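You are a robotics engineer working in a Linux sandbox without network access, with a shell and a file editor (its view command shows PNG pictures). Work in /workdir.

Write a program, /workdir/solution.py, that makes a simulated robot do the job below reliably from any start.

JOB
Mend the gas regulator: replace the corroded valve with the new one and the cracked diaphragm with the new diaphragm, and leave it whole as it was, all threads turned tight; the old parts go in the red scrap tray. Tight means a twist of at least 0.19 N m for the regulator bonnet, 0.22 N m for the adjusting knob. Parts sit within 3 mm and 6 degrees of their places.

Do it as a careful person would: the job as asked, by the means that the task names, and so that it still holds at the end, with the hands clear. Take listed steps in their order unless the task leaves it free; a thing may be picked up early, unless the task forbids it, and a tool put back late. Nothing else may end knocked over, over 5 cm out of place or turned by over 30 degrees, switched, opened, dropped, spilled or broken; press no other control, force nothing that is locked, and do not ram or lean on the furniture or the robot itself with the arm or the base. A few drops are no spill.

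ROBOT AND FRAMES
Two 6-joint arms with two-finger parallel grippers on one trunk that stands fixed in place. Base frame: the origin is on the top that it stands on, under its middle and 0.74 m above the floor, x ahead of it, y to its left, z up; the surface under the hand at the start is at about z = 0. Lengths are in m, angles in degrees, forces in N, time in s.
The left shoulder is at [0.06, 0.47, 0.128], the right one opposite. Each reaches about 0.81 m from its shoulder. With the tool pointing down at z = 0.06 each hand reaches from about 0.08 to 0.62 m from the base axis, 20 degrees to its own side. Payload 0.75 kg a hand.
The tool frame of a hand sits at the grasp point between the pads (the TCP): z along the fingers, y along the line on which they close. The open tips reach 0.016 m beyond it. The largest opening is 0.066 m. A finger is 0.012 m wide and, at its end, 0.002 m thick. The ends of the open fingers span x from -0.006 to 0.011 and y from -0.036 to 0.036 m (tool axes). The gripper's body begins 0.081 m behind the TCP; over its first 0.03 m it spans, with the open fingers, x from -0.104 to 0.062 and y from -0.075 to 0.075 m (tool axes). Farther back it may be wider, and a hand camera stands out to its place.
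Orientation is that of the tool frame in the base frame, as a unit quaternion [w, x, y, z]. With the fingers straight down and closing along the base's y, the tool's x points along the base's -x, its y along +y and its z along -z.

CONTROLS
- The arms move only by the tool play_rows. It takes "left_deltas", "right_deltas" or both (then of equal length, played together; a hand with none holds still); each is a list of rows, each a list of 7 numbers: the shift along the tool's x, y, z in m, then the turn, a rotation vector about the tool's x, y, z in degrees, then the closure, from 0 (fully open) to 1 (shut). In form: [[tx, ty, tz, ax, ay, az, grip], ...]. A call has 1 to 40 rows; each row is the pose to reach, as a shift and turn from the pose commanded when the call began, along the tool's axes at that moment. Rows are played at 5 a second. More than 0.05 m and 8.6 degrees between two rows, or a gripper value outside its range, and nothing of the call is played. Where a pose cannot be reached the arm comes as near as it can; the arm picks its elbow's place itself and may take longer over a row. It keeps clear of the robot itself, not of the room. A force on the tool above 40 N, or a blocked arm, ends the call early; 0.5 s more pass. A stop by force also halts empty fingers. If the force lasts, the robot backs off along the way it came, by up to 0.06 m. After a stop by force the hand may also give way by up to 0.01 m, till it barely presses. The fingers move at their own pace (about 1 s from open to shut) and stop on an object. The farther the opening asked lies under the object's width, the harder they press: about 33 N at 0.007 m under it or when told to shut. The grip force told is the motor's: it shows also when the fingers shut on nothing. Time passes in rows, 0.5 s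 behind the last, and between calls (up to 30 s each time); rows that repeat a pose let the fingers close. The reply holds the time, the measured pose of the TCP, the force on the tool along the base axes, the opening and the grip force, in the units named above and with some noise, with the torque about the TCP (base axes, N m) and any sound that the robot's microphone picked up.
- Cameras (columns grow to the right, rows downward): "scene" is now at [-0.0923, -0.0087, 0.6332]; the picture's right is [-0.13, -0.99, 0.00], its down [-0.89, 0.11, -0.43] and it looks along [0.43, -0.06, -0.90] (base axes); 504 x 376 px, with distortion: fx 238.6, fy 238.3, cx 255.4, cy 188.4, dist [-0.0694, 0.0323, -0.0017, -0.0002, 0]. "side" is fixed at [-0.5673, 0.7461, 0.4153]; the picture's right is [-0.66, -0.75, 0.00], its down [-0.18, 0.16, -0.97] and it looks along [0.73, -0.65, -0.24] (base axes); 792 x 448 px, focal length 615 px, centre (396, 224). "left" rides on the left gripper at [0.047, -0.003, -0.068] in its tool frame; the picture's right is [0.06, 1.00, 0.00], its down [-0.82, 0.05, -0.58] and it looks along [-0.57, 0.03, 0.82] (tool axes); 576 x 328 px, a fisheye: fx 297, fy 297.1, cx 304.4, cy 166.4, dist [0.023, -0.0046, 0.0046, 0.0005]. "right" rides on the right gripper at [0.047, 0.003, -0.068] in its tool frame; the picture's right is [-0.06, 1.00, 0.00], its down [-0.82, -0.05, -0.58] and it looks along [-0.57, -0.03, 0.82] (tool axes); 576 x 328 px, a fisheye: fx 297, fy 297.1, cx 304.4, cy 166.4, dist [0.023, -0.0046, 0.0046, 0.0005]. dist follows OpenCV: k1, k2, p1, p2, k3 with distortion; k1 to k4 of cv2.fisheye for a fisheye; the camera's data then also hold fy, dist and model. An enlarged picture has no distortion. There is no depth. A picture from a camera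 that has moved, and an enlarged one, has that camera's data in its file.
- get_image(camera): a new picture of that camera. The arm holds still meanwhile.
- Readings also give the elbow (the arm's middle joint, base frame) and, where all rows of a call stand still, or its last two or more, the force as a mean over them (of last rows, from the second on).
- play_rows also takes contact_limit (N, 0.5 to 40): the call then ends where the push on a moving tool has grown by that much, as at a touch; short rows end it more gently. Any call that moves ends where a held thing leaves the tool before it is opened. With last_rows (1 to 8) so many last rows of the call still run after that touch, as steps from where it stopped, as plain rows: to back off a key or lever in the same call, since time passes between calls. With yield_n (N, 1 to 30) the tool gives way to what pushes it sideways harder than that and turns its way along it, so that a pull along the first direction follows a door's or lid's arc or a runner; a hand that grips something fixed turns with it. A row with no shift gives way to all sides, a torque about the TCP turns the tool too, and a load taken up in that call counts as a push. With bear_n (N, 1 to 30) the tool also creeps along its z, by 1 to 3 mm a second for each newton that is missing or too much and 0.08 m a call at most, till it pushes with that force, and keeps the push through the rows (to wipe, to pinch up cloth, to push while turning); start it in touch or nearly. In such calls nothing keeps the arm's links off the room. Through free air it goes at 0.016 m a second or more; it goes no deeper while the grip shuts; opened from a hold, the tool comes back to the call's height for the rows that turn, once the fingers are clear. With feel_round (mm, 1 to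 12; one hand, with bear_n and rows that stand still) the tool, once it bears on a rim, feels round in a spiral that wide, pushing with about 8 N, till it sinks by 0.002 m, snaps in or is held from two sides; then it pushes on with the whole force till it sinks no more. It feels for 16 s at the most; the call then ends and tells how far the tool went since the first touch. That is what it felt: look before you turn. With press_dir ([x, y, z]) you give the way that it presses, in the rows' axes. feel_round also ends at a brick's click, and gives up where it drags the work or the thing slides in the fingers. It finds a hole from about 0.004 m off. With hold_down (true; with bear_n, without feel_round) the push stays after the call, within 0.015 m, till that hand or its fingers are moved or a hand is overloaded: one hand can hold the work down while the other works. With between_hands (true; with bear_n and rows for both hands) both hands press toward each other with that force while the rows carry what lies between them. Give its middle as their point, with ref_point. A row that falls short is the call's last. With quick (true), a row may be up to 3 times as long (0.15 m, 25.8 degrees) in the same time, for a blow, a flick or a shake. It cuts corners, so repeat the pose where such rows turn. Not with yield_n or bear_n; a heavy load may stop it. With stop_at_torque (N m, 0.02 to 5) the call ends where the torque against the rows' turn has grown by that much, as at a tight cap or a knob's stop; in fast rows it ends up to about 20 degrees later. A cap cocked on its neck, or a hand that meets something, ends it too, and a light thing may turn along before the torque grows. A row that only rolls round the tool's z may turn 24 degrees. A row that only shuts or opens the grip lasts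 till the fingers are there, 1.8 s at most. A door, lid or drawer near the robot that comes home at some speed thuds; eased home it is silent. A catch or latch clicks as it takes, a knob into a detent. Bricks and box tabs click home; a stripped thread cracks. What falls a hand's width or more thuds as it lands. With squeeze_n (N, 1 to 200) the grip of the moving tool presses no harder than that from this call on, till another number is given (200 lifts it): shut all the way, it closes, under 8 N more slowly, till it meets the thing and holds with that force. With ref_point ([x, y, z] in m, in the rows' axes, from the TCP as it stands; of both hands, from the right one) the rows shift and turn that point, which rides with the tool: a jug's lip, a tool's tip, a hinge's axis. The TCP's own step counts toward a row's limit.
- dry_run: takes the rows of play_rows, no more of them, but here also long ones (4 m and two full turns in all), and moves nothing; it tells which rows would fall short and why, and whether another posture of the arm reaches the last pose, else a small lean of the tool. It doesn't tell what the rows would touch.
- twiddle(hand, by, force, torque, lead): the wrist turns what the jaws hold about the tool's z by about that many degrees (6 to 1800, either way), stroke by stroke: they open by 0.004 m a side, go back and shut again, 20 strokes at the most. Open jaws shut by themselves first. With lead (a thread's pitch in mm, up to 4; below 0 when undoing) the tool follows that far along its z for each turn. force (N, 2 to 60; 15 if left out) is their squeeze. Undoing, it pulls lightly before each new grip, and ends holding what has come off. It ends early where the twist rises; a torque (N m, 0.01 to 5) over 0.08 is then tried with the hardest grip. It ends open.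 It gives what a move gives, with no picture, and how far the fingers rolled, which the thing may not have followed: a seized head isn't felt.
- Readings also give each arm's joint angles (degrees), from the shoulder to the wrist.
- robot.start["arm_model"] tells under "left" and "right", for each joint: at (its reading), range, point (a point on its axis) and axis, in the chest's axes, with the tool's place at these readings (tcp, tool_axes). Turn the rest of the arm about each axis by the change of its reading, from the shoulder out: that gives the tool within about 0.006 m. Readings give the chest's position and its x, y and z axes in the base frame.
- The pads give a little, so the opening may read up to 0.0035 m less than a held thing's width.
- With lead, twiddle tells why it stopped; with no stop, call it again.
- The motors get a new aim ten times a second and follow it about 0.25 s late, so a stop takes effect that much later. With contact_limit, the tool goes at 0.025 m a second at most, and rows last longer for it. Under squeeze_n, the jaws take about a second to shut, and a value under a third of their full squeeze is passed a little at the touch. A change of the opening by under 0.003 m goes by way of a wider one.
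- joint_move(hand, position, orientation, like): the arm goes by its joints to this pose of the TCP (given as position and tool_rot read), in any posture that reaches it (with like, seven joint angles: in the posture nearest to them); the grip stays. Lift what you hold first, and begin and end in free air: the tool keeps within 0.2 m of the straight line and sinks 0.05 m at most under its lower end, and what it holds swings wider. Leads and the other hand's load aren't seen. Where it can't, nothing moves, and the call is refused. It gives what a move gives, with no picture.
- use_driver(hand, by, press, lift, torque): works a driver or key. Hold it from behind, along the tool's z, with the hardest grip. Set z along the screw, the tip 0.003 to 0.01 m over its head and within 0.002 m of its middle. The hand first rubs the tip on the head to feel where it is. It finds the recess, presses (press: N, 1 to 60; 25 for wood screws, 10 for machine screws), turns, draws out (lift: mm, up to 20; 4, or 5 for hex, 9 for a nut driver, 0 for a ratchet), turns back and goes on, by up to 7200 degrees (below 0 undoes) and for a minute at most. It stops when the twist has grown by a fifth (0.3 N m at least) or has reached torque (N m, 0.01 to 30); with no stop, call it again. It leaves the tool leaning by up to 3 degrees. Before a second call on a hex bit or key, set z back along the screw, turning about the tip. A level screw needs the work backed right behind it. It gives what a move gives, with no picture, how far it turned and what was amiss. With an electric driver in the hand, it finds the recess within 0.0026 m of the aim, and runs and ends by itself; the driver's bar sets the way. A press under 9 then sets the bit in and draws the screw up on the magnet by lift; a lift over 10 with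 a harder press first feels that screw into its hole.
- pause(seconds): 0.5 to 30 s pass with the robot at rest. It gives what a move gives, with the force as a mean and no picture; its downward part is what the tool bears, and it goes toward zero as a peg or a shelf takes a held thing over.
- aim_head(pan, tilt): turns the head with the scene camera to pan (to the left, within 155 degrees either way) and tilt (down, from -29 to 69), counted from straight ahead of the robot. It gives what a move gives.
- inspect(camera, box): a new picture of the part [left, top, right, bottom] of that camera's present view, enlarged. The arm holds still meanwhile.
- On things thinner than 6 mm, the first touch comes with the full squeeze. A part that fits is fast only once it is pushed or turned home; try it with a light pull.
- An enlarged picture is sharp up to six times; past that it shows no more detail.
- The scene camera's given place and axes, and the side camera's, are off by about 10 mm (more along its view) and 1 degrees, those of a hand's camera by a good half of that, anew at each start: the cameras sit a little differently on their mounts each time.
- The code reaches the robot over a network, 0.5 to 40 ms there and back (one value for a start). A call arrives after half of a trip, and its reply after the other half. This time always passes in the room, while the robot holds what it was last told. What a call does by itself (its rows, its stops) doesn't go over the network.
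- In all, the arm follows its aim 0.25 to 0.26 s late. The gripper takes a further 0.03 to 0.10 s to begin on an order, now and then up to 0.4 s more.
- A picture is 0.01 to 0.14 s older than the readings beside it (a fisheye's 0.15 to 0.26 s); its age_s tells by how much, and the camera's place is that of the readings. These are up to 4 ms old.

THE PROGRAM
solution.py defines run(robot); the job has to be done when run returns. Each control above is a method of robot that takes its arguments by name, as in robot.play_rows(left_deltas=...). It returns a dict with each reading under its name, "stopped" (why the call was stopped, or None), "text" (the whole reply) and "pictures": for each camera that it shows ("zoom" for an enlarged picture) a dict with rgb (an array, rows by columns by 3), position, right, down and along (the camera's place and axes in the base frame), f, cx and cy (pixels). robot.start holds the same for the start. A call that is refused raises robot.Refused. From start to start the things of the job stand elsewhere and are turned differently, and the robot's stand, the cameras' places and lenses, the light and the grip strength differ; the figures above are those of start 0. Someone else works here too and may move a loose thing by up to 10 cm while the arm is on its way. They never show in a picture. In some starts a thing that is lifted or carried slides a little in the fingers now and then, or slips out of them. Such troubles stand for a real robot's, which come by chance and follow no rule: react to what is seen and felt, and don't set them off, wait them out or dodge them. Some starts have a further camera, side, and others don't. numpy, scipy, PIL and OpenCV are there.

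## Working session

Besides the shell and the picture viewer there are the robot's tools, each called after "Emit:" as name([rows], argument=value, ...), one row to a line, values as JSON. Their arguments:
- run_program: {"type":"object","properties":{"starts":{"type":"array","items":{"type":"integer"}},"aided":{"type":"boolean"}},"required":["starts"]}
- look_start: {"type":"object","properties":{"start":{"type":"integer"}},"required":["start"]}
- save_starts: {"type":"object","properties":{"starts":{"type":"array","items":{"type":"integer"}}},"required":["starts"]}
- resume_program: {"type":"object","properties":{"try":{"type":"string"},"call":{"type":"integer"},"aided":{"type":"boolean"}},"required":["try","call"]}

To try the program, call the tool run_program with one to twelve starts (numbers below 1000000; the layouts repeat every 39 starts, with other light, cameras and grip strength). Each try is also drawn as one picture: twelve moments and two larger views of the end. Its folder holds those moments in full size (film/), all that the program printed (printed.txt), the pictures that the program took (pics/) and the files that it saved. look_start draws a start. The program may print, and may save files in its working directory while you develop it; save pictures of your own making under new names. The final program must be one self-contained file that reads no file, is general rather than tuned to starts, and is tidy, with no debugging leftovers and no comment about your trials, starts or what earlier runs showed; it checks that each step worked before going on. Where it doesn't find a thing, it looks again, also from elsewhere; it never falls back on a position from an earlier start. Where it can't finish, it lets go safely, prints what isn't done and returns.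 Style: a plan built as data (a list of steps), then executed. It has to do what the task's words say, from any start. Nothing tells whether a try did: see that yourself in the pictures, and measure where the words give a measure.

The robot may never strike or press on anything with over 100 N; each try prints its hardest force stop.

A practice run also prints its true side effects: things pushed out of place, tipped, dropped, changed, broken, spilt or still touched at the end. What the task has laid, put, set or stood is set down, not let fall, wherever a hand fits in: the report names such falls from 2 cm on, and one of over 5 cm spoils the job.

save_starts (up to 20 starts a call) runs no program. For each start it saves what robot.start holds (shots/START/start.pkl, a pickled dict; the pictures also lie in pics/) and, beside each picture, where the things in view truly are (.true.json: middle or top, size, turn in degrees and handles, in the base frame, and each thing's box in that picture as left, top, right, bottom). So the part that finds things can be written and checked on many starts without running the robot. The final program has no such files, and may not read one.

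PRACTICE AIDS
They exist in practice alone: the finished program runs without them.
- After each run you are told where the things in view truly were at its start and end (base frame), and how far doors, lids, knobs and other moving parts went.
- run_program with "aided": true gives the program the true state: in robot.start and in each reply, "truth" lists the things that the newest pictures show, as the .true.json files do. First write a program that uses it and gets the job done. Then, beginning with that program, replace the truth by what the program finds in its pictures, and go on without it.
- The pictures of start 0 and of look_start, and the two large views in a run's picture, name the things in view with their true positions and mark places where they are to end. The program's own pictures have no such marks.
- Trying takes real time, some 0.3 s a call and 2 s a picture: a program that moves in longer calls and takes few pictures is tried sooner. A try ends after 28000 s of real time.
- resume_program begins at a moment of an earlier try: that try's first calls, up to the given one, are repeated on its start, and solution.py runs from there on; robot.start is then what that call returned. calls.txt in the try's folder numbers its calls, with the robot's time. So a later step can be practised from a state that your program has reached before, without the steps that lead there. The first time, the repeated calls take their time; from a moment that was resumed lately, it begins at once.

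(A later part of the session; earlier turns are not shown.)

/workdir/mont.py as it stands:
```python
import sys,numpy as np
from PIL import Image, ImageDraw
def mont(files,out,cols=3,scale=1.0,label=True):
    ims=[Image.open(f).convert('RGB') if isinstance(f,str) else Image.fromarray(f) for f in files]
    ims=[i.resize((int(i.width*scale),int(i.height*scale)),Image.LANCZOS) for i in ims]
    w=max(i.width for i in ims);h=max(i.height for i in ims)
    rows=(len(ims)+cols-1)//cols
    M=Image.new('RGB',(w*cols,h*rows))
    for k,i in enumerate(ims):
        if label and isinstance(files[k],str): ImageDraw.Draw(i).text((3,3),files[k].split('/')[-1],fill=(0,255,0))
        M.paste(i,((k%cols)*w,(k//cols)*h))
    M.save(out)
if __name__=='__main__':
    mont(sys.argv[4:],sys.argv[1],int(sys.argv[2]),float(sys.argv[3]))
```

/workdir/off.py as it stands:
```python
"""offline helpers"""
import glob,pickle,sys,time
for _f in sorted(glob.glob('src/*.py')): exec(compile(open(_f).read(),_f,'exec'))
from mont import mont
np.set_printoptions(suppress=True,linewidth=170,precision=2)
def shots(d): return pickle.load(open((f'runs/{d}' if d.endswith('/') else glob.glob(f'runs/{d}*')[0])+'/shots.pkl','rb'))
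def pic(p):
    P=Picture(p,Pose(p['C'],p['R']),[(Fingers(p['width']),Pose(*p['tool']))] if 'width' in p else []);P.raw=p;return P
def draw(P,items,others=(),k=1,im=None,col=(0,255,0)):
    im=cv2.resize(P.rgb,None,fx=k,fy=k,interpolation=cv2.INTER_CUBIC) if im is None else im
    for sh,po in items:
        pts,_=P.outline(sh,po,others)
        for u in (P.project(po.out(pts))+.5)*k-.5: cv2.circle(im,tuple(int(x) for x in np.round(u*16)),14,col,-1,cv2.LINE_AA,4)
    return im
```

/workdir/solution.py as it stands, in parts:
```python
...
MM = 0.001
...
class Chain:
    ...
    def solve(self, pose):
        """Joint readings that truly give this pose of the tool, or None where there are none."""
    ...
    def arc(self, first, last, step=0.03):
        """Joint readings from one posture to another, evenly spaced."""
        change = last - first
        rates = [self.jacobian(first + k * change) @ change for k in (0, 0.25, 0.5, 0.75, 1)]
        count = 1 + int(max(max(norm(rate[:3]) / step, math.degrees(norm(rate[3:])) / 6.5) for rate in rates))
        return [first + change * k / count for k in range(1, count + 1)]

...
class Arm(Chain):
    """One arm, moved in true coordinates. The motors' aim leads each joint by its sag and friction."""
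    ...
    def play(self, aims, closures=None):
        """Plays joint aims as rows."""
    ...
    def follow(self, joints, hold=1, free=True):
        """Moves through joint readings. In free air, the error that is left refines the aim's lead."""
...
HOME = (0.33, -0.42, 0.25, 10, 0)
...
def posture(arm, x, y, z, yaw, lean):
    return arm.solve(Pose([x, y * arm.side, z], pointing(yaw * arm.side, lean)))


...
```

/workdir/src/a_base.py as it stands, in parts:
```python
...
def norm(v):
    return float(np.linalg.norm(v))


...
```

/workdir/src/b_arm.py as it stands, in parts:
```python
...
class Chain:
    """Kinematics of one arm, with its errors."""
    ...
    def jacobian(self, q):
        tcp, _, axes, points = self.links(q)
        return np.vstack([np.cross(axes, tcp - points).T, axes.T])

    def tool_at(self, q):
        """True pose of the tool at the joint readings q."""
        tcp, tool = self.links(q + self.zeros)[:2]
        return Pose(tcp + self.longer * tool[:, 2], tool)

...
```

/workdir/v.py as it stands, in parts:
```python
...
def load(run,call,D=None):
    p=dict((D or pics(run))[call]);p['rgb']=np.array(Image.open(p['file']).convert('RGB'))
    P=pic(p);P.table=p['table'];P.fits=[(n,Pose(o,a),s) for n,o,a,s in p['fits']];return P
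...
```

Emit:
run_program(starts=[1,4,15], aided=true)

```text
start 1: the program ran to its end; ended at 217 s after 197 calls; force stops 0; side effects: none; picture: runs/019_start1/film.png
truly, at the start (base frame, m): regulator body middle [0.249, 0.001, 0.036], turned -94.0 degrees; new valve middle [0.275, 0.214, 0.02], turned 150.0 degrees; new diaphragm middle [0.255, 0.281, 0.019], turned -62.0 degrees; regulator bonnet middle [0.242, 0.002, 0.093], turned -94.0 degrees; adjusting knob middle [0.242, 0.002, 0.133], turned -94.0 degrees; scrap tray top [0.257, -0.26, 0.004], turned -120.0 degrees; service board middle [0.265, 0.27, 0.005], turned -89.0 degrees; regulator leaflet middle [0.544, -0.012, 0.133], turned -88.0 degrees; red scrap tray middle [0.257, -0.26, 0.014], turned -120.0 degrees; red towel middle [0.277, 0.57, 0.02], its own corners [[0.238, 0.565, 0.001], [0.199, 0.5, 0.022], [0.226, 0.526, 0.032], [0.307, 0.693, 0.001]], 25% lying open
truly, at the end (base frame, m): regulator body middle [0.249, 0.001, 0.036], turned -94.0 degrees; new valve middle [0.275, 0.214, 0.02], turned 150.0 degrees; new diaphragm middle [0.255, 0.281, 0.019], turned -62.0 degrees; regulator bonnet middle [0.242, 0.002, 0.093], turned -94.0 degrees; adjusting knob middle [0.242, 0.002, 0.133], turned -94.0 degrees; scrap tray top [0.257, -0.26, 0.004], turned -120.0 degrees; red towel middle [0.277, 0.57, 0.02], its own corners [[0.238, 0.565, 0.001], [0.199, 0.5, 0.022], [0.226, 0.526, 0.032], [0.307, 0.693, 0.001]], 25% lying open; service board middle [0.265, 0.27, 0.005], turned -89.0 degrees; red scrap tray middle [0.257, -0.26, 0.014], turned -120.0 degrees; blue t-shirt middle [0.535, 0.624, 0.044], its own corners (two of the hem, then the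 upper outer ends) [[0.526, 0.718, 0.005], [0.554, 0.613, 0.002], [0.406, 0.704, 0.012], [0.595, 0.693, 0.001]], the middle of its top edge [0.504, 0.513, 0.004], 12% lying open; bent rod middle [0.224, 0.732, 0.022], turned -88.0 degrees
['stopped', 'text', '2.29 times; it has an f, cx and cy of its own', 'truth', 'pictures'] None 216.9
time: 216.9
left_position: [0.3301, 0.4203, 0.2497]
left_tool_rot: [0.0, 0.086, 0.996, 0.003]
left_contact_force: [3.1, -1.2, 2.2]
left_ft_torque: [0.05, 0.04, -0.03]
left_width: 0.066
left_gripper_force: 0.1
left_joint angles: [10.6, -15.9, 0.0, 102.7, -0.3, 93.2, 0.7]
left_elbow: [0.0361, 0.475, 0.4328]
right_position: [0.3298, -0.4214, 0.2512]
right_tool_rot: [0.002, -0.081, 0.997, -0.003]
right_contact_force: [0.6, 0.2, 1.1]
right_ft_torque: [0.03, 0.02, -0.01]
right_width: 0.066
right_gripper_force: 0.1
right_joint angles: [10.5, -16.1, 0.0, 102.6, -0.4, 93.3, 1.2]
right_elbow: [0.034, -0.475, 0.4331]
left joints allow a turn about the tool's z of: [170.0, -170.0]
chest position: [-0.0001, 0.0003, 0.1279]
chest axes: [[1.0, 0.0, 0.0], [0.0, 1.0, 0.0], [0.0, 0.0, 1.0]]
head pan, tilt: [-5.9, 68.8]

start 4: the program ran to its end; ended at 219 s after 197 calls; force stops 0; side effects: none; picture: runs/019_start4/film.png
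truly, at the start (base frame, m): regulator body middle [0.277, 0.013, 0.036], turned -94.0 degrees; new valve middle [0.169, -0.118, 0.011], turned 80.0 degrees; new diaphragm middle [0.279, 0.228, 0.019], turned -178.0 degrees; regulator bonnet middle [0.27, 0.014, 0.093], turned -94.0 degrees; adjusting knob middle [0.27, 0.014, 0.133], turned -94.0 degrees; scrap tray top [0.263, -0.288, 0.004], turned -69.0 degrees; service board middle [0.269, 0.266, 0.005], turned -100.0 degrees; regulator leaflet middle [0.545, -0.001, 0.133], turned -90.0 degrees; red scrap tray middle [0.263, -0.288, 0.014], turned -69.0 degrees
truly, at the end (base frame, m): regulator body middle [0.277, 0.013, 0.036], turned -94.0 degrees; new valve middle [0.169, -0.118, 0.011], turned 80.0 degrees; new diaphragm middle [0.279, 0.228, 0.019], turned -178.0 degrees; regulator bonnet middle [0.27, 0.014, 0.093], turned -94.0 degrees; adjusting knob middle [0.27, 0.014, 0.133], turned -94.0 degrees; scrap tray top [0.263, -0.288, 0.004], turned -69.0 degrees; red towel middle [0.277, 0.57, 0.02], its own corners [[0.238, 0.565, 0.001], [0.199, 0.5, 0.022], [0.226, 0.526, 0.032], [0.307, 0.693, 0.001]], 25% lying open; red scrap tray middle [0.263, -0.288, 0.014], turned -69.0 degrees; service board middle [0.269, 0.266, 0.005], turned -100.0 degrees; blue t-shirt middle [0.535, 0.624, 0.044], its own corners (two of the hem, then the upper outer ends) [[0.526, 0.718, 0.005], [0.554, 0.613, 0.002], [0.406, 0.704, 0.012], [0.595, 0.693, 0.001]], the middle of its top edge [0.504, 0.513, 0.004], 12% lying open
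['stopped', 'text', '2.29 times; it has an f, cx and cy of its own', 'truth', 'pictures'] None 219.3
time: 219.3
left_position: [0.3321, 0.4189, 0.2502]
left_tool_rot: [-0.003, 0.088, 0.996, 0.001]
left_contact_force: [3.6, 0.0, 2.1]
left_ft_torque: [-0.02, 0.04, -0.04]
left_width: 0.066
left_gripper_force: 0.1
left_joint angles: [10.7, -15.3, 0.0, 102.1, -0.1, 93.5, 0.5]
left_elbow: [0.0389, 0.4739, 0.433]
right_position: [0.3313, -0.4214, 0.2517]
right_tool_rot: [0.003, -0.08, 0.997, -0.002]
right_contact_force: [0.4, 0.3, 0.5]
right_ft_torque: [0.02, -0.02, 0.0]
right_width: 0.066
right_gripper_force: 0.0
right_joint angles: [10.3, -15.9, 0.0, 102.3, -0.2, 93.4, 1.0]
right_elbow: [0.036, -0.4741, 0.4329]
left joints allow a turn about the tool's z of: [170.0, -170.0]
chest position: [-0.0001, 0.0, 0.1279]
chest axes: [[1.0, 0.0, 0.0], [0.0, 1.0, 0.0], [0.0, 0.0, 1.0]]
head pan, tilt: [-13.5, 61.0]

start 15: the program ran to its end; ended at 215 s after 197 calls; force stops 0; side effects: none; picture: runs/019_start15/film.png
truly, at the start (base frame, m): regulator body middle [0.41, -0.025, 0.036], turned -57.0 degrees; new valve middle [0.192, -0.013, 0.011], turned 149.0 degrees; new diaphragm middle [0.133, 0.21, 0.01], turned -159.0 degrees; regulator bonnet middle [0.404, -0.029, 0.093], turned -57.0 degrees; adjusting knob middle [0.404, -0.029, 0.133], turned -57.0 degrees; scrap tray top [0.447, -0.263, 0.004], turned -84.0 degrees; service board middle [0.373, 0.224, 0.005], turned -87.0 degrees; red scrap tray middle [0.447, -0.263, 0.014], turned -84.0 degrees; regulator leaflet middle [0.651, 0.06, 0.133], turned -90.0 degrees
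truly, at the end (base frame, m): regulator body middle [0.41, -0.025, 0.036], turned -57.0 degrees; new valve middle [0.192, -0.013, 0.011], turned 149.0 degrees; new diaphragm middle [0.133, 0.21, 0.01], turned -159.0 degrees; regulator bonnet middle [0.404, -0.029, 0.093], turned -57.0 degrees; adjusting knob middle [0.404, -0.029, 0.133], turned -57.0 degrees; scrap tray top [0.447, -0.263, 0.004], turned -84.0 degrees; red towel middle [0.377, 0.57, 0.02], its own corners [[0.338, 0.565, 0.001], [0.299, 0.5, 0.022], [0.326, 0.526, 0.032], [0.407, 0.693, 0.001]], 25% lying open; red scrap tray middle [0.447, -0.263, 0.014], turned -84.0 degrees; service board middle [0.373, 0.224, 0.005], turned -87.0 degrees; bent rod middle [0.324, 0.732, 0.022], turned -88.0 degrees; clamp strap middle [0.203, 0.739, 0.016], turned 2.0 degrees; blue t-shirt middle [0.635, 0.624, 0.044], its own corners (two of the hem, then the upper outer ends) [[0.626, 0.718, 0.005], [0.654, 0.613, 0.002], [0.506, 0.704, 0.012], [0.695, 0.693, 0.001]], the middle of its top edge [0.604, 0.513, 0.004], 12% lying open
['stopped', 'text', '2.29 times; it has an f, cx and cy of its own', 'truth', 'pictures'] None 215.4
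time: 215.4
left_position: [0.3313, 0.4199, 0.2495]
left_tool_rot: [-0.001, 0.087, 0.996, 0.003]
left_contact_force: [3.2, -1.1, 0.7]
left_ft_torque: [-0.02, 0.05, -0.06]
left_width: 0.066
left_gripper_force: 0.1
left_joint angles: [10.7, -15.5, 0.0, 102.4, -0.3, 93.3, 0.6]
left_elbow: [0.037, 0.474, 0.433]
right_position: [0.3303, -0.4213, 0.2477]
right_tool_rot: [0.0, -0.082, 0.997, -0.002]
right_contact_force: [-0.2, 0.0, 0.2]
right_ft_torque: [-0.02, -0.03, -0.02]
right_width: 0.066
right_gripper_force: 0.1
right_joint angles: [10.4, -15.9, 0.0, 103.1, -0.2, 92.8, 0.9]
right_elbow: [0.035, -0.4742, 0.4332]
left joints allow a turn about the tool's z of: [170.0, -170.0]
chest position: [0.0001, 0.0, 0.1281]
chest axes: [[1.0, 0.0, 0.0], [0.0, 1.0, 0.0], [0.0, 0.0, 1.0]]
head pan, tilt: [-5.7, 58.8]
```

```bash
cd /workdir && cat > t18.py <<'E'
from off import *
import matplotlib; matplotlib.use('Agg'); import matplotlib.pyplot as plt
E
python3 -c "import matplotlib" 2>&1; cat > t18.py <<'E'
from off import *
for s in (1,4,15):
  L=pickle.load(open(f'runs/019_start{s}/j.pkl','rb'))
  for hand in ('right','left'):
    ch=Chain(hand)
    for k in '01':
        R=[r for r in L if r['hand']==hand and r['tag'].endswith(k)]
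        P=np.array([ch.tool_at(r['q']).origin for r in R])*1000
        q=np.degrees([r['q'] for r in R]);sl=np.degrees([r['aim']-r['q']-r['sag'] for r in R])
        tau=np.array([ch.jacobian(r['q']).T@np.r_[r['F'],r['T']] for r in R])
        st=np.arange(5,len(R),2)
        print(s,hand,k,'settle',np.linalg.norm(P[:3]-P[3],axis=1),'step resid',np.percentile(np.linalg.norm(P[st]-P[st-1],axis=1),[50,90]))
        dq=q[st]-q[st-2]
        for j in range(3):
            up,dn=dq[:,j]>.04,dq[:,j]<-.04
            A=np.c_[tau[st,j],np.ones(len(st))];c=np.linalg.lstsq(A,sl[st,j],rcond=None)[0]
            print(f'    j{j} slack up {sl[st,j][up].mean():.2f}±{sl[st,j][up].std():.2f} dn {sl[st,j][dn].mean():.2f}±{sl[st,j][dn].std():.2f} | tau up {tau[st,j][up].mean():.2f}±{tau[st,j][up].std():.2f} dn {tau[st,j][dn].mean():.2f}±{tau[st,j][dn].std():.2f} | slope {c[0]:.2f} res {np.std(A@c-sl[st,j]):.2f}')
E
python3 t18.py
```

```text
Traceback (most recent call last):
  File "<string>", line 1, in <module>
    import matplotlib
ModuleNotFoundError: No module named 'matplotlib'
1 right 0 settle [0.69 0.35 0.15] step resid [0.29 0.45]
    j0 slack up 0.25±0.06 dn -0.36±0.04 | tau up -0.06±0.18 dn 0.16±0.15 | slope -0.82 res 0.24
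    j1 slack up 0.20±0.23 dn -0.66±0.00 | tau up 0.16±0.38 dn 0.27±0.00 | slope -0.29 res 0.31
    j2 slack up 0.29±0.13 dn -0.51±0.11 | tau up -0.60±0.10 dn 1.01±0.31 | slope -0.45 res 0.14
1 right 1 settle [0.64 0.27 0.16] step resid [0.21 0.57]
    j0 slack up 0.29±0.11 dn -0.27±0.04 | tau up -0.02±0.36 dn 0.20±0.22 | slope -0.38 res 0.20
    j1 slack up 0.56±0.21 dn -0.77±0.00 | tau up 0.22±0.54 dn 0.90±0.00 | slope -0.49 res 0.32
    j2 slack up -0.20±0.25 dn -0.31±0.24 | tau up 0.40±0.85 dn 1.07±0.73 | slope 0.10 res 0.22
1 left 0 settle [0.55 0.39 0.19] step resid [0.27 0.38]
    j0 slack up 0.27±0.08 dn -0.30±0.07 | tau up -0.17±0.13 dn 0.18±0.21 | slope -0.95 res 0.20
    j1 slack up 0.27±0.11 dn -0.65±0.05 | tau up -0.11±0.40 dn 0.33±0.35 | slope -0.53 res 0.35
    j2 slack up 0.35±0.09 dn -0.35±0.13 | tau up -0.80±0.41 dn 1.01±0.40 | slope -0.31 res 0.20
1 left 1 settle [0.68 0.19 0.17] step resid [0.29 1.06]
    j0 slack up 0.34±0.05 dn -0.24±0.07 | tau up -0.07±0.16 dn 0.15±0.27 | slope -0.30 res 0.24
    j1 slack up 0.58±0.14 dn -0.50±0.50 | tau up 1.10±0.04 dn -0.27±0.53 | slope 0.09 res 0.59
    j2 slack up 0.20±0.47 dn -0.09±0.38 | tau up -0.87±1.12 dn 0.36±1.12 | slope -0.23 res 0.33
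4 right 0 settle [0.55 0.31 0.15] step resid [0.24 0.31]
    j0 slack up 0.20±0.07 dn -0.31±0.08 | tau up -0.12±0.20 dn 0.09±0.10 | slope -0.60 res 0.23
    j1 slack up 0.21±0.10 dn -0.79±0.04 | tau up 0.12±0.28 dn 0.24±0.40 | slope -0.23 res 0.35
    j2 slack up 0.41±0.07 dn -0.38±0.16 | tau up -0.59±0.43 dn 0.94±0.44 | slope -0.38 res 0.21
4 right 1 settle [0.43 0.15 0.01] step resid [0.2  0.75]
    j0 slack up 0.27±0.03 dn -0.16±0.08 | tau up -0.03±0.10 dn 0.04±0.20 | slope 0.01 res 0.19
    j1 slack up 0.54±0.17 dn -0.27±0.53 | tau up 0.46±0.54 dn 0.39±0.35 | slope -0.13 res 0.46
    j2 slack up 0.35±0.00 dn -0.40±0.30 | tau up -0.11±0.00 dn 1.23±0.73 | slope -0.12 res 0.30
4 left 0 settle [0.58 0.35 0.21] step resid [0.28 0.75]
    j0 slack up 0.18±0.09 dn -0.28±0.12 | tau up -0.12±0.14 dn 0.14±0.13 | slope -0.68 res 0.21
    j1 slack up 0.23±0.10 dn -0.62±0.08 | tau up 0.00±0.26 dn 0.37±0.44 | slope -0.52 res 0.33
    j2 slack up 0.28±0.12 dn -0.43±0.12 | tau up -0.60±0.36 dn 0.77±0.31 | slope -0.43 res 0.21
4 left 1 settle [0.94 0.13 0.1 ] step resid [0.23 0.83]
    j0 slack up 0.32±0.03 dn -0.21±0.06 | tau up -0.29±0.11 dn 0.05±0.31 | slope -0.24 res 0.20
    j1 slack up 0.47±0.08 dn -0.51±0.30 | tau up 0.13±0.56 dn -0.15±0.29 | slope -0.28 res 0.45
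    j2 slack up 0.07±0.19 dn -0.09±0.10 | tau up -0.80±0.62 dn 0.24±0.83 | slope 0.02 res 0.18
15 right 0 settle [0.95 0.38 0.31] step resid [0.28 0.6 ]
    j0 slack up 0.11±0.10 dn -0.27±0.05 | tau up -0.01±0.12 dn 0.16±0.18 | slope -0.62 res 0.20
    j1 slack up 0.22±0.13 dn -0.54±0.00 | tau up 0.02±0.30 dn -0.05±0.00 | slope -0.30 res 0.28
    j2 slack up 0.37±0.06 dn -0.46±0.15 | tau up -0.62±0.28 dn 0.96±0.31 | slope -0.45 res 0.21
15 right 1 settle [0.46 0.17 0.16] step resid [0.16 0.58]
    j0 slack up 0.32±0.12 dn -0.18±0.07 | tau up -0.22±0.11 dn 0.18±0.30 | slope -0.26 res 0.20
    j1 slack up 0.38±0.16 dn -0.49±0.13 | tau up 0.39±0.62 dn 0.33±0.40 | slope -0.09 res 0.35
    j2 slack up 0.00±0.29 dn 0.02±0.48 | tau up -0.30±0.45 dn 0.85±1.01 | slope 0.07 res 0.44
15 left 0 settle [0.61 0.09 0.09] step resid [0.28 0.4 ]
    j0 slack up 0.18±0.10 dn -0.27±0.10 | tau up -0.08±0.18 dn 0.06±0.14 | slope -0.33 res 0.24
    j1 slack up 0.10±0.11 dn -0.76±0.16 | tau up -0.02±0.41 dn 0.46±0.29 | slope -0.62 res 0.32
    j2 slack up 0.33±0.19 dn -0.42±0.06 | tau up -0.57±0.34 dn 1.02±0.26 | slope -0.40 res 0.21
15 left 1 settle [0.68 0.23 0.12] step resid [0.31 0.6 ]
    j0 slack up 0.22±0.07 dn -0.19±0.08 | tau up -0.28±0.14 dn 0.02±0.27 | slope -0.31 res 0.15
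    j1 slack up 0.59±0.17 dn -0.50±0.31 | tau up 0.59±0.16 dn 0.22±0.60 | slope -0.12 res 0.49
    j2 slack up -0.46±0.26 dn -0.20±0.26 | tau up -0.56±0.85 dn 0.62±0.86 | slope -0.03 res 0.32
```

```bash
cd /workdir && cat > t19.py <<'E'
from off import *
for s,hand,k in ((1,'left','1'),(15,'right','1')):
    L=pickle.load(open(f'runs/019_start{s}/j.pkl','rb'));ch=Chain(hand)
    R=[r for r in L if r['hand']==hand and r['tag'].endswith(k)][3::2]
    print(np.degrees(R[0]['q']))
    for a,b in zip(R,R[1:]):
        print('daim',np.degrees(b['aim']-a['aim'])[[0,1,2,4]],'dq',np.degrees(b['q']-a['q'])[[0,1,2,4]],'slack',np.degrees(b['aim']-b['q']-b['sag'])[[0,1,2,4]],'tau',(ch.jacobian(b['q']).T@np.r_[b['F'],b['T']])[:3])
E
python3 t19.py
```

```text
[ 72.01  35.42  42.46   0.13 101.85 -48.49]
daim [0.17 0.09 0.33 0.49] dq [ 0.01 -0.01  0.71 -0.29] slack [ 0.42  0.41 -0.44  0.55] tau [ 0.11 -0.54 -0.57]
daim [-1.03 -0.77  0.13  0.  ] dq [-0.49 -0.02 -0.17  0.76] slack [-0.12 -0.33 -0.15 -0.22] tau [0.18 0.92 1.09]
daim [ 0.   -0.11  0.12  0.35] dq [-0.02 -0.03 -0.01  0.2 ] slack [-0.1  -0.42 -0.02 -0.07] tau [0.15 0.7  0.71]
daim [-0.16 -0.11 -1.    0.03] dq [ 0.   -0.07 -0.8  -0.12] slack [-0.27 -0.46 -0.21  0.08] tau [ 0.23  0.13 -0.32]
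daim [-0.27 -0.12  0.    0.04] dq [-0.32 -0.02 -0.02 -0.02] slack [-0.22 -0.56 -0.19  0.14] tau [-0.1   0.33 -0.53]
daim [-0.36  0.75 -0.09  0.22] dq [-0.41 -0.05 -0.05  0.51] slack [-0.17  0.23 -0.24 -0.15] tau [0.62 0.43 1.25]
daim [-0.34 -1.07 -0.25  0.  ] dq [-0.38  0.01 -1.02  0.29] slack [-0.13 -0.84  0.54 -0.44] tau [-0.32  0.03 -0.77]
daim [-0.29 -0.42  1.1   0.11] dq [-0.25 -0.13  0.49  0.21] slack [-0.17 -1.14  1.15 -0.55] tau [ 0.01 -0.56 -1.89]
daim [1.01 0.   0.21 0.29] dq [ 0.48 -0.24  0.7  -0.08] slack [ 0.36 -0.91  0.66 -0.19] tau [ 0.15 -0.95 -2.21]
daim [ 0.21 -0.39  0.5   0.04] dq [ 0.19 -0.16  0.23  0.29] slack [ 0.39 -1.14  0.93 -0.45] tau [-0.19 -0.19 -1.27]
daim [ 0.   -0.24 -0.88  0.16] dq [ 0.12 -0.51 -0.14 -0.13] slack [ 0.26 -0.88  0.19 -0.15] tau [-0.18 -0.   -1.05]
daim [ 0.   -0.22  0.48  0.42] dq [ 0.02 -0.42  0.53  0.34] slack [ 0.24 -0.68  0.13 -0.06] tau [-0.23  0.59 -0.28]
daim [-0.81  0.8   0.26  0.45] dq [-0.27 -0.07  0.26  0.16] slack [-0.3   0.18  0.13  0.22] tau [-0.17 -0.78 -0.84]
daim [ 0.    0.    0.31 -0.4 ] dq [-0.08  0.02  0.03  0.03] slack [-0.22  0.17  0.4  -0.2 ] tau [ 0.28 -0.62 -0.77]
daim [-0.14 -1.26  0.   -0.23] dq [-0.03 -0.04 -0.03 -0.12] slack [-0.33 -1.05  0.43 -0.32] tau [-0.09  0.12 -0.94]
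daim [-0.41  0.69  0.27  0.04] dq [-0.44 -0.23  0.6  -0.48] slack [-0.3  -0.13  0.11  0.21] tau [ 0.31 -0.37 -1.36]
daim [-0.24  0.    0.48  0.  ] dq [-0.23 -0.05  0.73 -0.1 ] slack [-0.31 -0.08 -0.14  0.31] tau [ 0.37 -0.99 -1.7 ]
daim [-0.4   0.18  0.14  0.06] dq [-0.39 -0.    0.06  0.35] slack [-0.31  0.1  -0.06  0.01] tau [ 0.45 -0.14 -0.49]
daim [-0.07  0.26  0.29  0.26] dq [-0.12  0.    0.33 -0.07] slack [-0.25  0.36 -0.1   0.33] tau [ 0.32 -0.72 -1.07]
daim [-0.    0.42 -0.94 -0.03] dq [-0.03  0.06 -0.38  0.25] slack [-0.22  0.72 -0.67  0.05] tau [-0.03  1.06  1.93]
daim [-0.26  0.03  0.96 -0.35] dq [-0.2   0.31  0.44  0.03] slack [-0.28  0.44 -0.14 -0.34] tau [0.17 1.13 2.15]
daim [-0.37  0.28  0.18  0.  ] dq [-0.34  0.04  0.03 -0.49] slack [-0.31  0.68  0.02  0.15] tau [-0.23 -0.23 -0.11]
[ 71.6   35.28  42.12   0.01 102.13 -48.69]
daim [0.   0.   0.48 0.02] dq [ 0.02  0.31 -0.4   0.38] slack [ 0.19  0.24  0.76 -0.58] tau [ 0.1  -0.29 -0.  ]
daim [-0.54  0.04  0.04  0.04] dq [-0.13  0.12 -0.03  0.17] slack [-0.21  0.16  0.82 -0.71] tau [-0.14  0.33  1.26]
daim [0.   0.46 0.   0.37] dq [-0.07  0.15  0.39 -0.36] slack [-0.13  0.48  0.44  0.01] tau [0.4  0.12 0.41]
daim [ 0.34 -0.84  0.   -0.31] dq [ 0.01 -0.05 -0.18  0.18] slack [ 0.2  -0.32  0.61 -0.47] tau [ 0.07 -0.21 -0.36]
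daim [ 0.11  1.02 -0.99 -0.29] dq [ 0.02  0.27 -0.4  -0.29] slack [ 0.29  0.43  0.03 -0.47] tau [-0.26  1.2   1.98]
daim [0.22 0.   0.   0.  ] dq [ 0.28  0.09 -0.32  0.18] slack [ 0.23  0.34  0.34 -0.65] tau [-0.37  0.79  1.8 ]
daim [-0.6   0.44 -0.42  0.  ] dq [-0.12  0.2  -0.   -0.5 ] slack [-0.26  0.58 -0.07 -0.14] tau [0.09 0.55 1.38]
daim [-0.16  0.36 -0.02 -0.02] dq [-0.21  0.4  -0.1   0.07] slack [-0.2   0.54  0.01 -0.24] tau [-0.24  0.02  0.71]
daim [ 0.    0.07 -0.38 -0.09] dq [-0.05  0.24 -0.29 -0.38] slack [-0.16  0.38 -0.08  0.05] tau [ 0.17  0.2  -0.03]
daim [0.45 0.44 0.   0.  ] dq [ 0.04  0.03  0.38 -0.45] slack [ 0.25  0.79 -0.45  0.5 ] tau [-0.12 -0.78 -0.78]
daim [-0.4   0.16 -0.47  0.  ] dq [-0.04  0.3  -0.32  0.39] slack [-0.11  0.66 -0.6   0.1 ] tau [0.02 0.96 1.63]
daim [-0.49 -1.38  0.    0.33] dq [-0.51 -0.1  -0.05  0.14] slack [-0.08 -0.62 -0.55  0.29] tau [ 0.28  0.77 -0.29]
daim [ 0.85 -0.11 -0.35 -0.36] dq [ 0.28 -0.2  -0.11 -0.52] slack [ 0.48 -0.53 -0.78  0.45] tau [-0.17  0.42 -0.71]
daim [-0.88  1.01 -0.19 -0.43] dq [-0.33 -0.02 -0.39  0.04] slack [-0.06  0.49 -0.58 -0.01] tau [0.55 0.44 1.51]
daim [-0.02  0.38 -0.12 -0.29] dq [-0.02  0.46 -0.6   0.1 ] slack [-0.06  0.42 -0.1  -0.4 ] tau [0.   0.81 1.76]
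daim [-0.28  0.34 -0.16 -0.2 ] dq [-0.19  0.53 -0.67  0.13] slack [-0.16  0.24  0.41 -0.74] tau [0.2  0.73 1.7 ]
daim [-0.39  0.03 -0.11 -0.31] dq [-0.26  0.05  0.16 -0.83] slack [-0.29  0.21  0.15 -0.21] tau [ 0.08 -0.27  0.02]
daim [-0.23  0.3  -0.05  0.  ] dq [-0.22  0.27 -0.26  0.32] slack [-0.29  0.25  0.35 -0.53] tau [0.66 1.62 2.28]
daim [-0.24  0.46 -0.13 -0.49] dq [-0.34  0.54 -0.25 -0.52] slack [-0.19  0.18  0.48 -0.5 ] tau [-0.32 -0.46 -0.06]
daim [ 0.    0.29  0.   -0.06] dq [-0.04 -0.01  0.31 -0.68] slack [-0.14  0.48  0.17  0.12] tau [ 0.63 -0.61 -0.77]
daim [-0.14  0.   -0.31  0.55] dq [-0.06  0.02  0.1   0.28] slack [-0.22  0.47 -0.24  0.39] tau [ 0.   -0.5  -0.59]
daim [0.   0.23 0.83 0.49] dq [-0.01  0.12  0.62  0.92] slack [-0.21  0.57 -0.03 -0.05] tau [-0.2  -0.53 -0.07]
```

```bash
cd /workdir && cat > t20.py <<'E'
from off import *
X=[]
for s in (1,4,15):
  L=pickle.load(open(f'runs/019_start{s}/j.pkl','rb'))
  for hand in ('right','left'):
    ch=Chain(hand)
    for k in '01':
        R=[r for r in L if r['hand']==hand and r['tag'].endswith(k)][3::2]
        sl=np.degrees([r['aim']-r['q']-r['sag'] for r in R]);Ji=np.linalg.inv(ch.jacobian(R[0]['q']))
        g=np.degrees(np.linalg.norm(Ji[4,:3]))/1000
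        n=(sl[:,4]-sl[:,4].mean())/g
        step=np.linalg.norm(np.diff([ch.tool_at(r['aim']).origin for r in R],axis=0),axis=1)*1000
        print(s,hand,k,f'g {g:.2f} deg/mm  sd {n.std():.2f} mm  lag1 {np.corrcoef(n[1:],n[:-1])[0,1]:.2f}  j3 sd {sl[:,3].std():.2f} j5 {sl[:,5].std():.2f}')
        X+=list(zip(step,np.diff(n)))
X=np.array(X)
for a,b in [(0,1.5),(1.5,2.5),(2.5,4),(4,6),(6,9),(9,20)]:
    m=(X[:,0]>a)&(X[:,0]<=b);print(a,b,m.sum(),np.sqrt(np.mean(X[m,1]**2)).round(2))
E
python3 t20.py
```

```text
1 right 0 g 0.19 deg/mm  sd 0.81 mm  lag1 0.16  j3 sd 0.14 j5 0.27
1 right 1 g 0.36 deg/mm  sd 0.74 mm  lag1 0.14  j3 sd 0.14 j5 0.26
1 left 0 g 0.19 deg/mm  sd 0.91 mm  lag1 -0.04  j3 sd 0.16 j5 0.17
1 left 1 g 0.37 deg/mm  sd 0.74 mm  lag1 0.13  j3 sd 0.13 j5 0.26
4 right 0 g 0.19 deg/mm  sd 0.75 mm  lag1 0.29  j3 sd 0.16 j5 0.25
4 right 1 g 0.36 deg/mm  sd 0.62 mm  lag1 0.35  j3 sd 0.15 j5 0.32
4 left 0 g 0.19 deg/mm  sd 0.73 mm  lag1 0.17  j3 sd 0.14 j5 0.21
4 left 1 g 0.36 deg/mm  sd 0.47 mm  lag1 0.28  j3 sd 0.12 j5 0.32
15 right 0 g 0.19 deg/mm  sd 1.05 mm  lag1 0.30  j3 sd 0.16 j5 0.22
15 right 1 g 0.37 deg/mm  sd 0.99 mm  lag1 0.48  j3 sd 0.14 j5 0.35
15 left 0 g 0.19 deg/mm  sd 0.66 mm  lag1 -0.10  j3 sd 0.14 j5 0.16
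15 left 1 g 0.35 deg/mm  sd 0.79 mm  lag1 0.08  j3 sd 0.14 j5 0.24
0 1.5 12 1.22
1.5 2.5 18 0.89
2.5 4 72 1.07
4 6 65 1.05
6 9 58 0.96
9 20 39 0.83
```

```bash
cd /workdir && cat > x1.py <<'E'

def run(robot):
    arms = r, l = Arm(robot, "right"), Arm(robot, "left"); r.other, l.other = l, r
    for a in arms: a.follow(a.arc(a.q, posture(a, *HOME)))
    a = r; a.follow(a.arc(a.q, posture(a, 0.25, -0.05, 0.2, 100, 0)), hold=3)
    g = np.degrees(np.linalg.norm(np.linalg.inv(a.jacobian(a.q))[4, :3])) / 1000
    for size, rows in [(4, 1), (4, 4), (4, 12), (2, 20), (1, 1), (1, 5), (0.4, 1), (0.15, 1)]:
        n = [np.degrees(a.aim - a.q)[4] / g]
        for i in range(10):
            d = np.linalg.solve(a.jacobian(a.aim), np.r_[0, 0, size * MM * (1 if i < 5 else -1), 0, 0, 0])
            a.play([a.aim + d * min(k / rows, 1) for k in range(1, rows + 3)])
            n.append(np.degrees(a.aim - a.q)[4] / g)
        print(size, rows, 'rms', np.sqrt(np.mean(np.diff(n) ** 2)).round(2), np.round(np.array(n) - n[0], 1))
E
cat src/*.py x1.py > solution.py
```

```text
(no output)
```

Emit:
run_program(starts=[0], aided=true)

```text
start 0: the program ran to its end; ended at 175 s after 83 calls; force stops 0; side effects: none; picture: runs/020_start0/film.png
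truly, at the start (base frame, m): regulator body middle [0.25, -0.026, 0.036], turned -94.0 degrees; new valve middle [0.059, 0.146, 0.011], turned 126.0 degrees; new diaphragm middle [0.302, 0.129, 0.01], turned 146.0 degrees; regulator bonnet middle [0.242, -0.025, 0.093], turned -94.0 degrees; adjusting knob middle [0.242, -0.025, 0.133], turned -94.0 degrees; scrap tray top [0.33, -0.28, 0.004], turned -83.0 degrees; regulator leaflet middle [0.532, 0.031, 0.133], turned -92.0 degrees; service board middle [0.254, 0.269, 0.005], turned -92.0 degrees; red scrap tray middle [0.33, -0.28, 0.014], turned -83.0 degrees
truly, at the end (base frame, m): regulator body middle [0.25, -0.026, 0.036], turned -94.0 degrees; new valve middle [0.059, 0.146, 0.011], turned 126.0 degrees; new diaphragm middle [0.302, 0.129, 0.01], turned 146.0 degrees; regulator bonnet middle [0.242, -0.025, 0.093], turned -94.0 degrees; adjusting knob middle [0.242, -0.025, 0.133], turned -94.0 degrees; scrap tray top [0.33, -0.28, 0.004], turned -83.0 degrees; red towel middle [0.277, 0.57, 0.02], its own corners [[0.238, 0.565, 0.001], [0.199, 0.5, 0.022], [0.226, 0.526, 0.032], [0.307, 0.693, 0.001]], 25% lying open; service board middle [0.254, 0.269, 0.005], turned -92.0 degrees; regulator leaflet middle [0.532, 0.031, 0.133], turned -92.0 degrees; red scrap tray middle [0.33, -0.28, 0.014], turned -83.0 degrees; blue t-shirt middle [0.535, 0.624, 0.044], its own corners (two of the hem, then the upper outer ends) [[0.526, 0.718, 0.005], [0.554, 0.613, 0.002], [0.406, 0.704, 0.012], [0.595, 0.693, 0.001]], the middle of its top edge [0.504, 0.513, 0.004], 12% lying open; bent rod middle [0.224, 0.732, 0.022], turned -88.0 degrees
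4 1 rms 0.54 [ 0.   0.9  0.1  0.1 -0.7 -0.5 -0.9 -0.8 -1.6 -1.9 -1.9]
4 4 rms 0.62 [0.  0.4 1.3 1.1 1.9 0.6 0.5 0.7 0.2 0.3 0.1]
4 12 rms 0.95 [ 0.   1.4  2.   0.7  1.9  0.4 -0.1  0.1  0.8  0.3 -0.2]
2 20 rms 0.62 [0.  1.5 1.1 1.4 1.8 1.4 1.2 0.8 0.3 0.4 1.1]
1 1 rms 0.49 [ 0.   0.8  0.7 -0.2  0.2  0.2 -0.5 -0.6 -0.7 -0.6 -0.3]
1 5 rms 0.62 [ 0.   0.9  0.5  0.   0.4  0.5 -0.1  0.3  0.2 -0.4  0.9]
0.4 1 rms 0.42 [ 0.  -0.4 -0.1 -0.9 -0.7 -0.3 -0.7 -0.6 -0.9 -0.4 -0.8]
0.15 1 rms 0.15 [0.  0.1 0.2 0.3 0.5 0.7 0.6 0.5 0.3 0.2 0.1]
```

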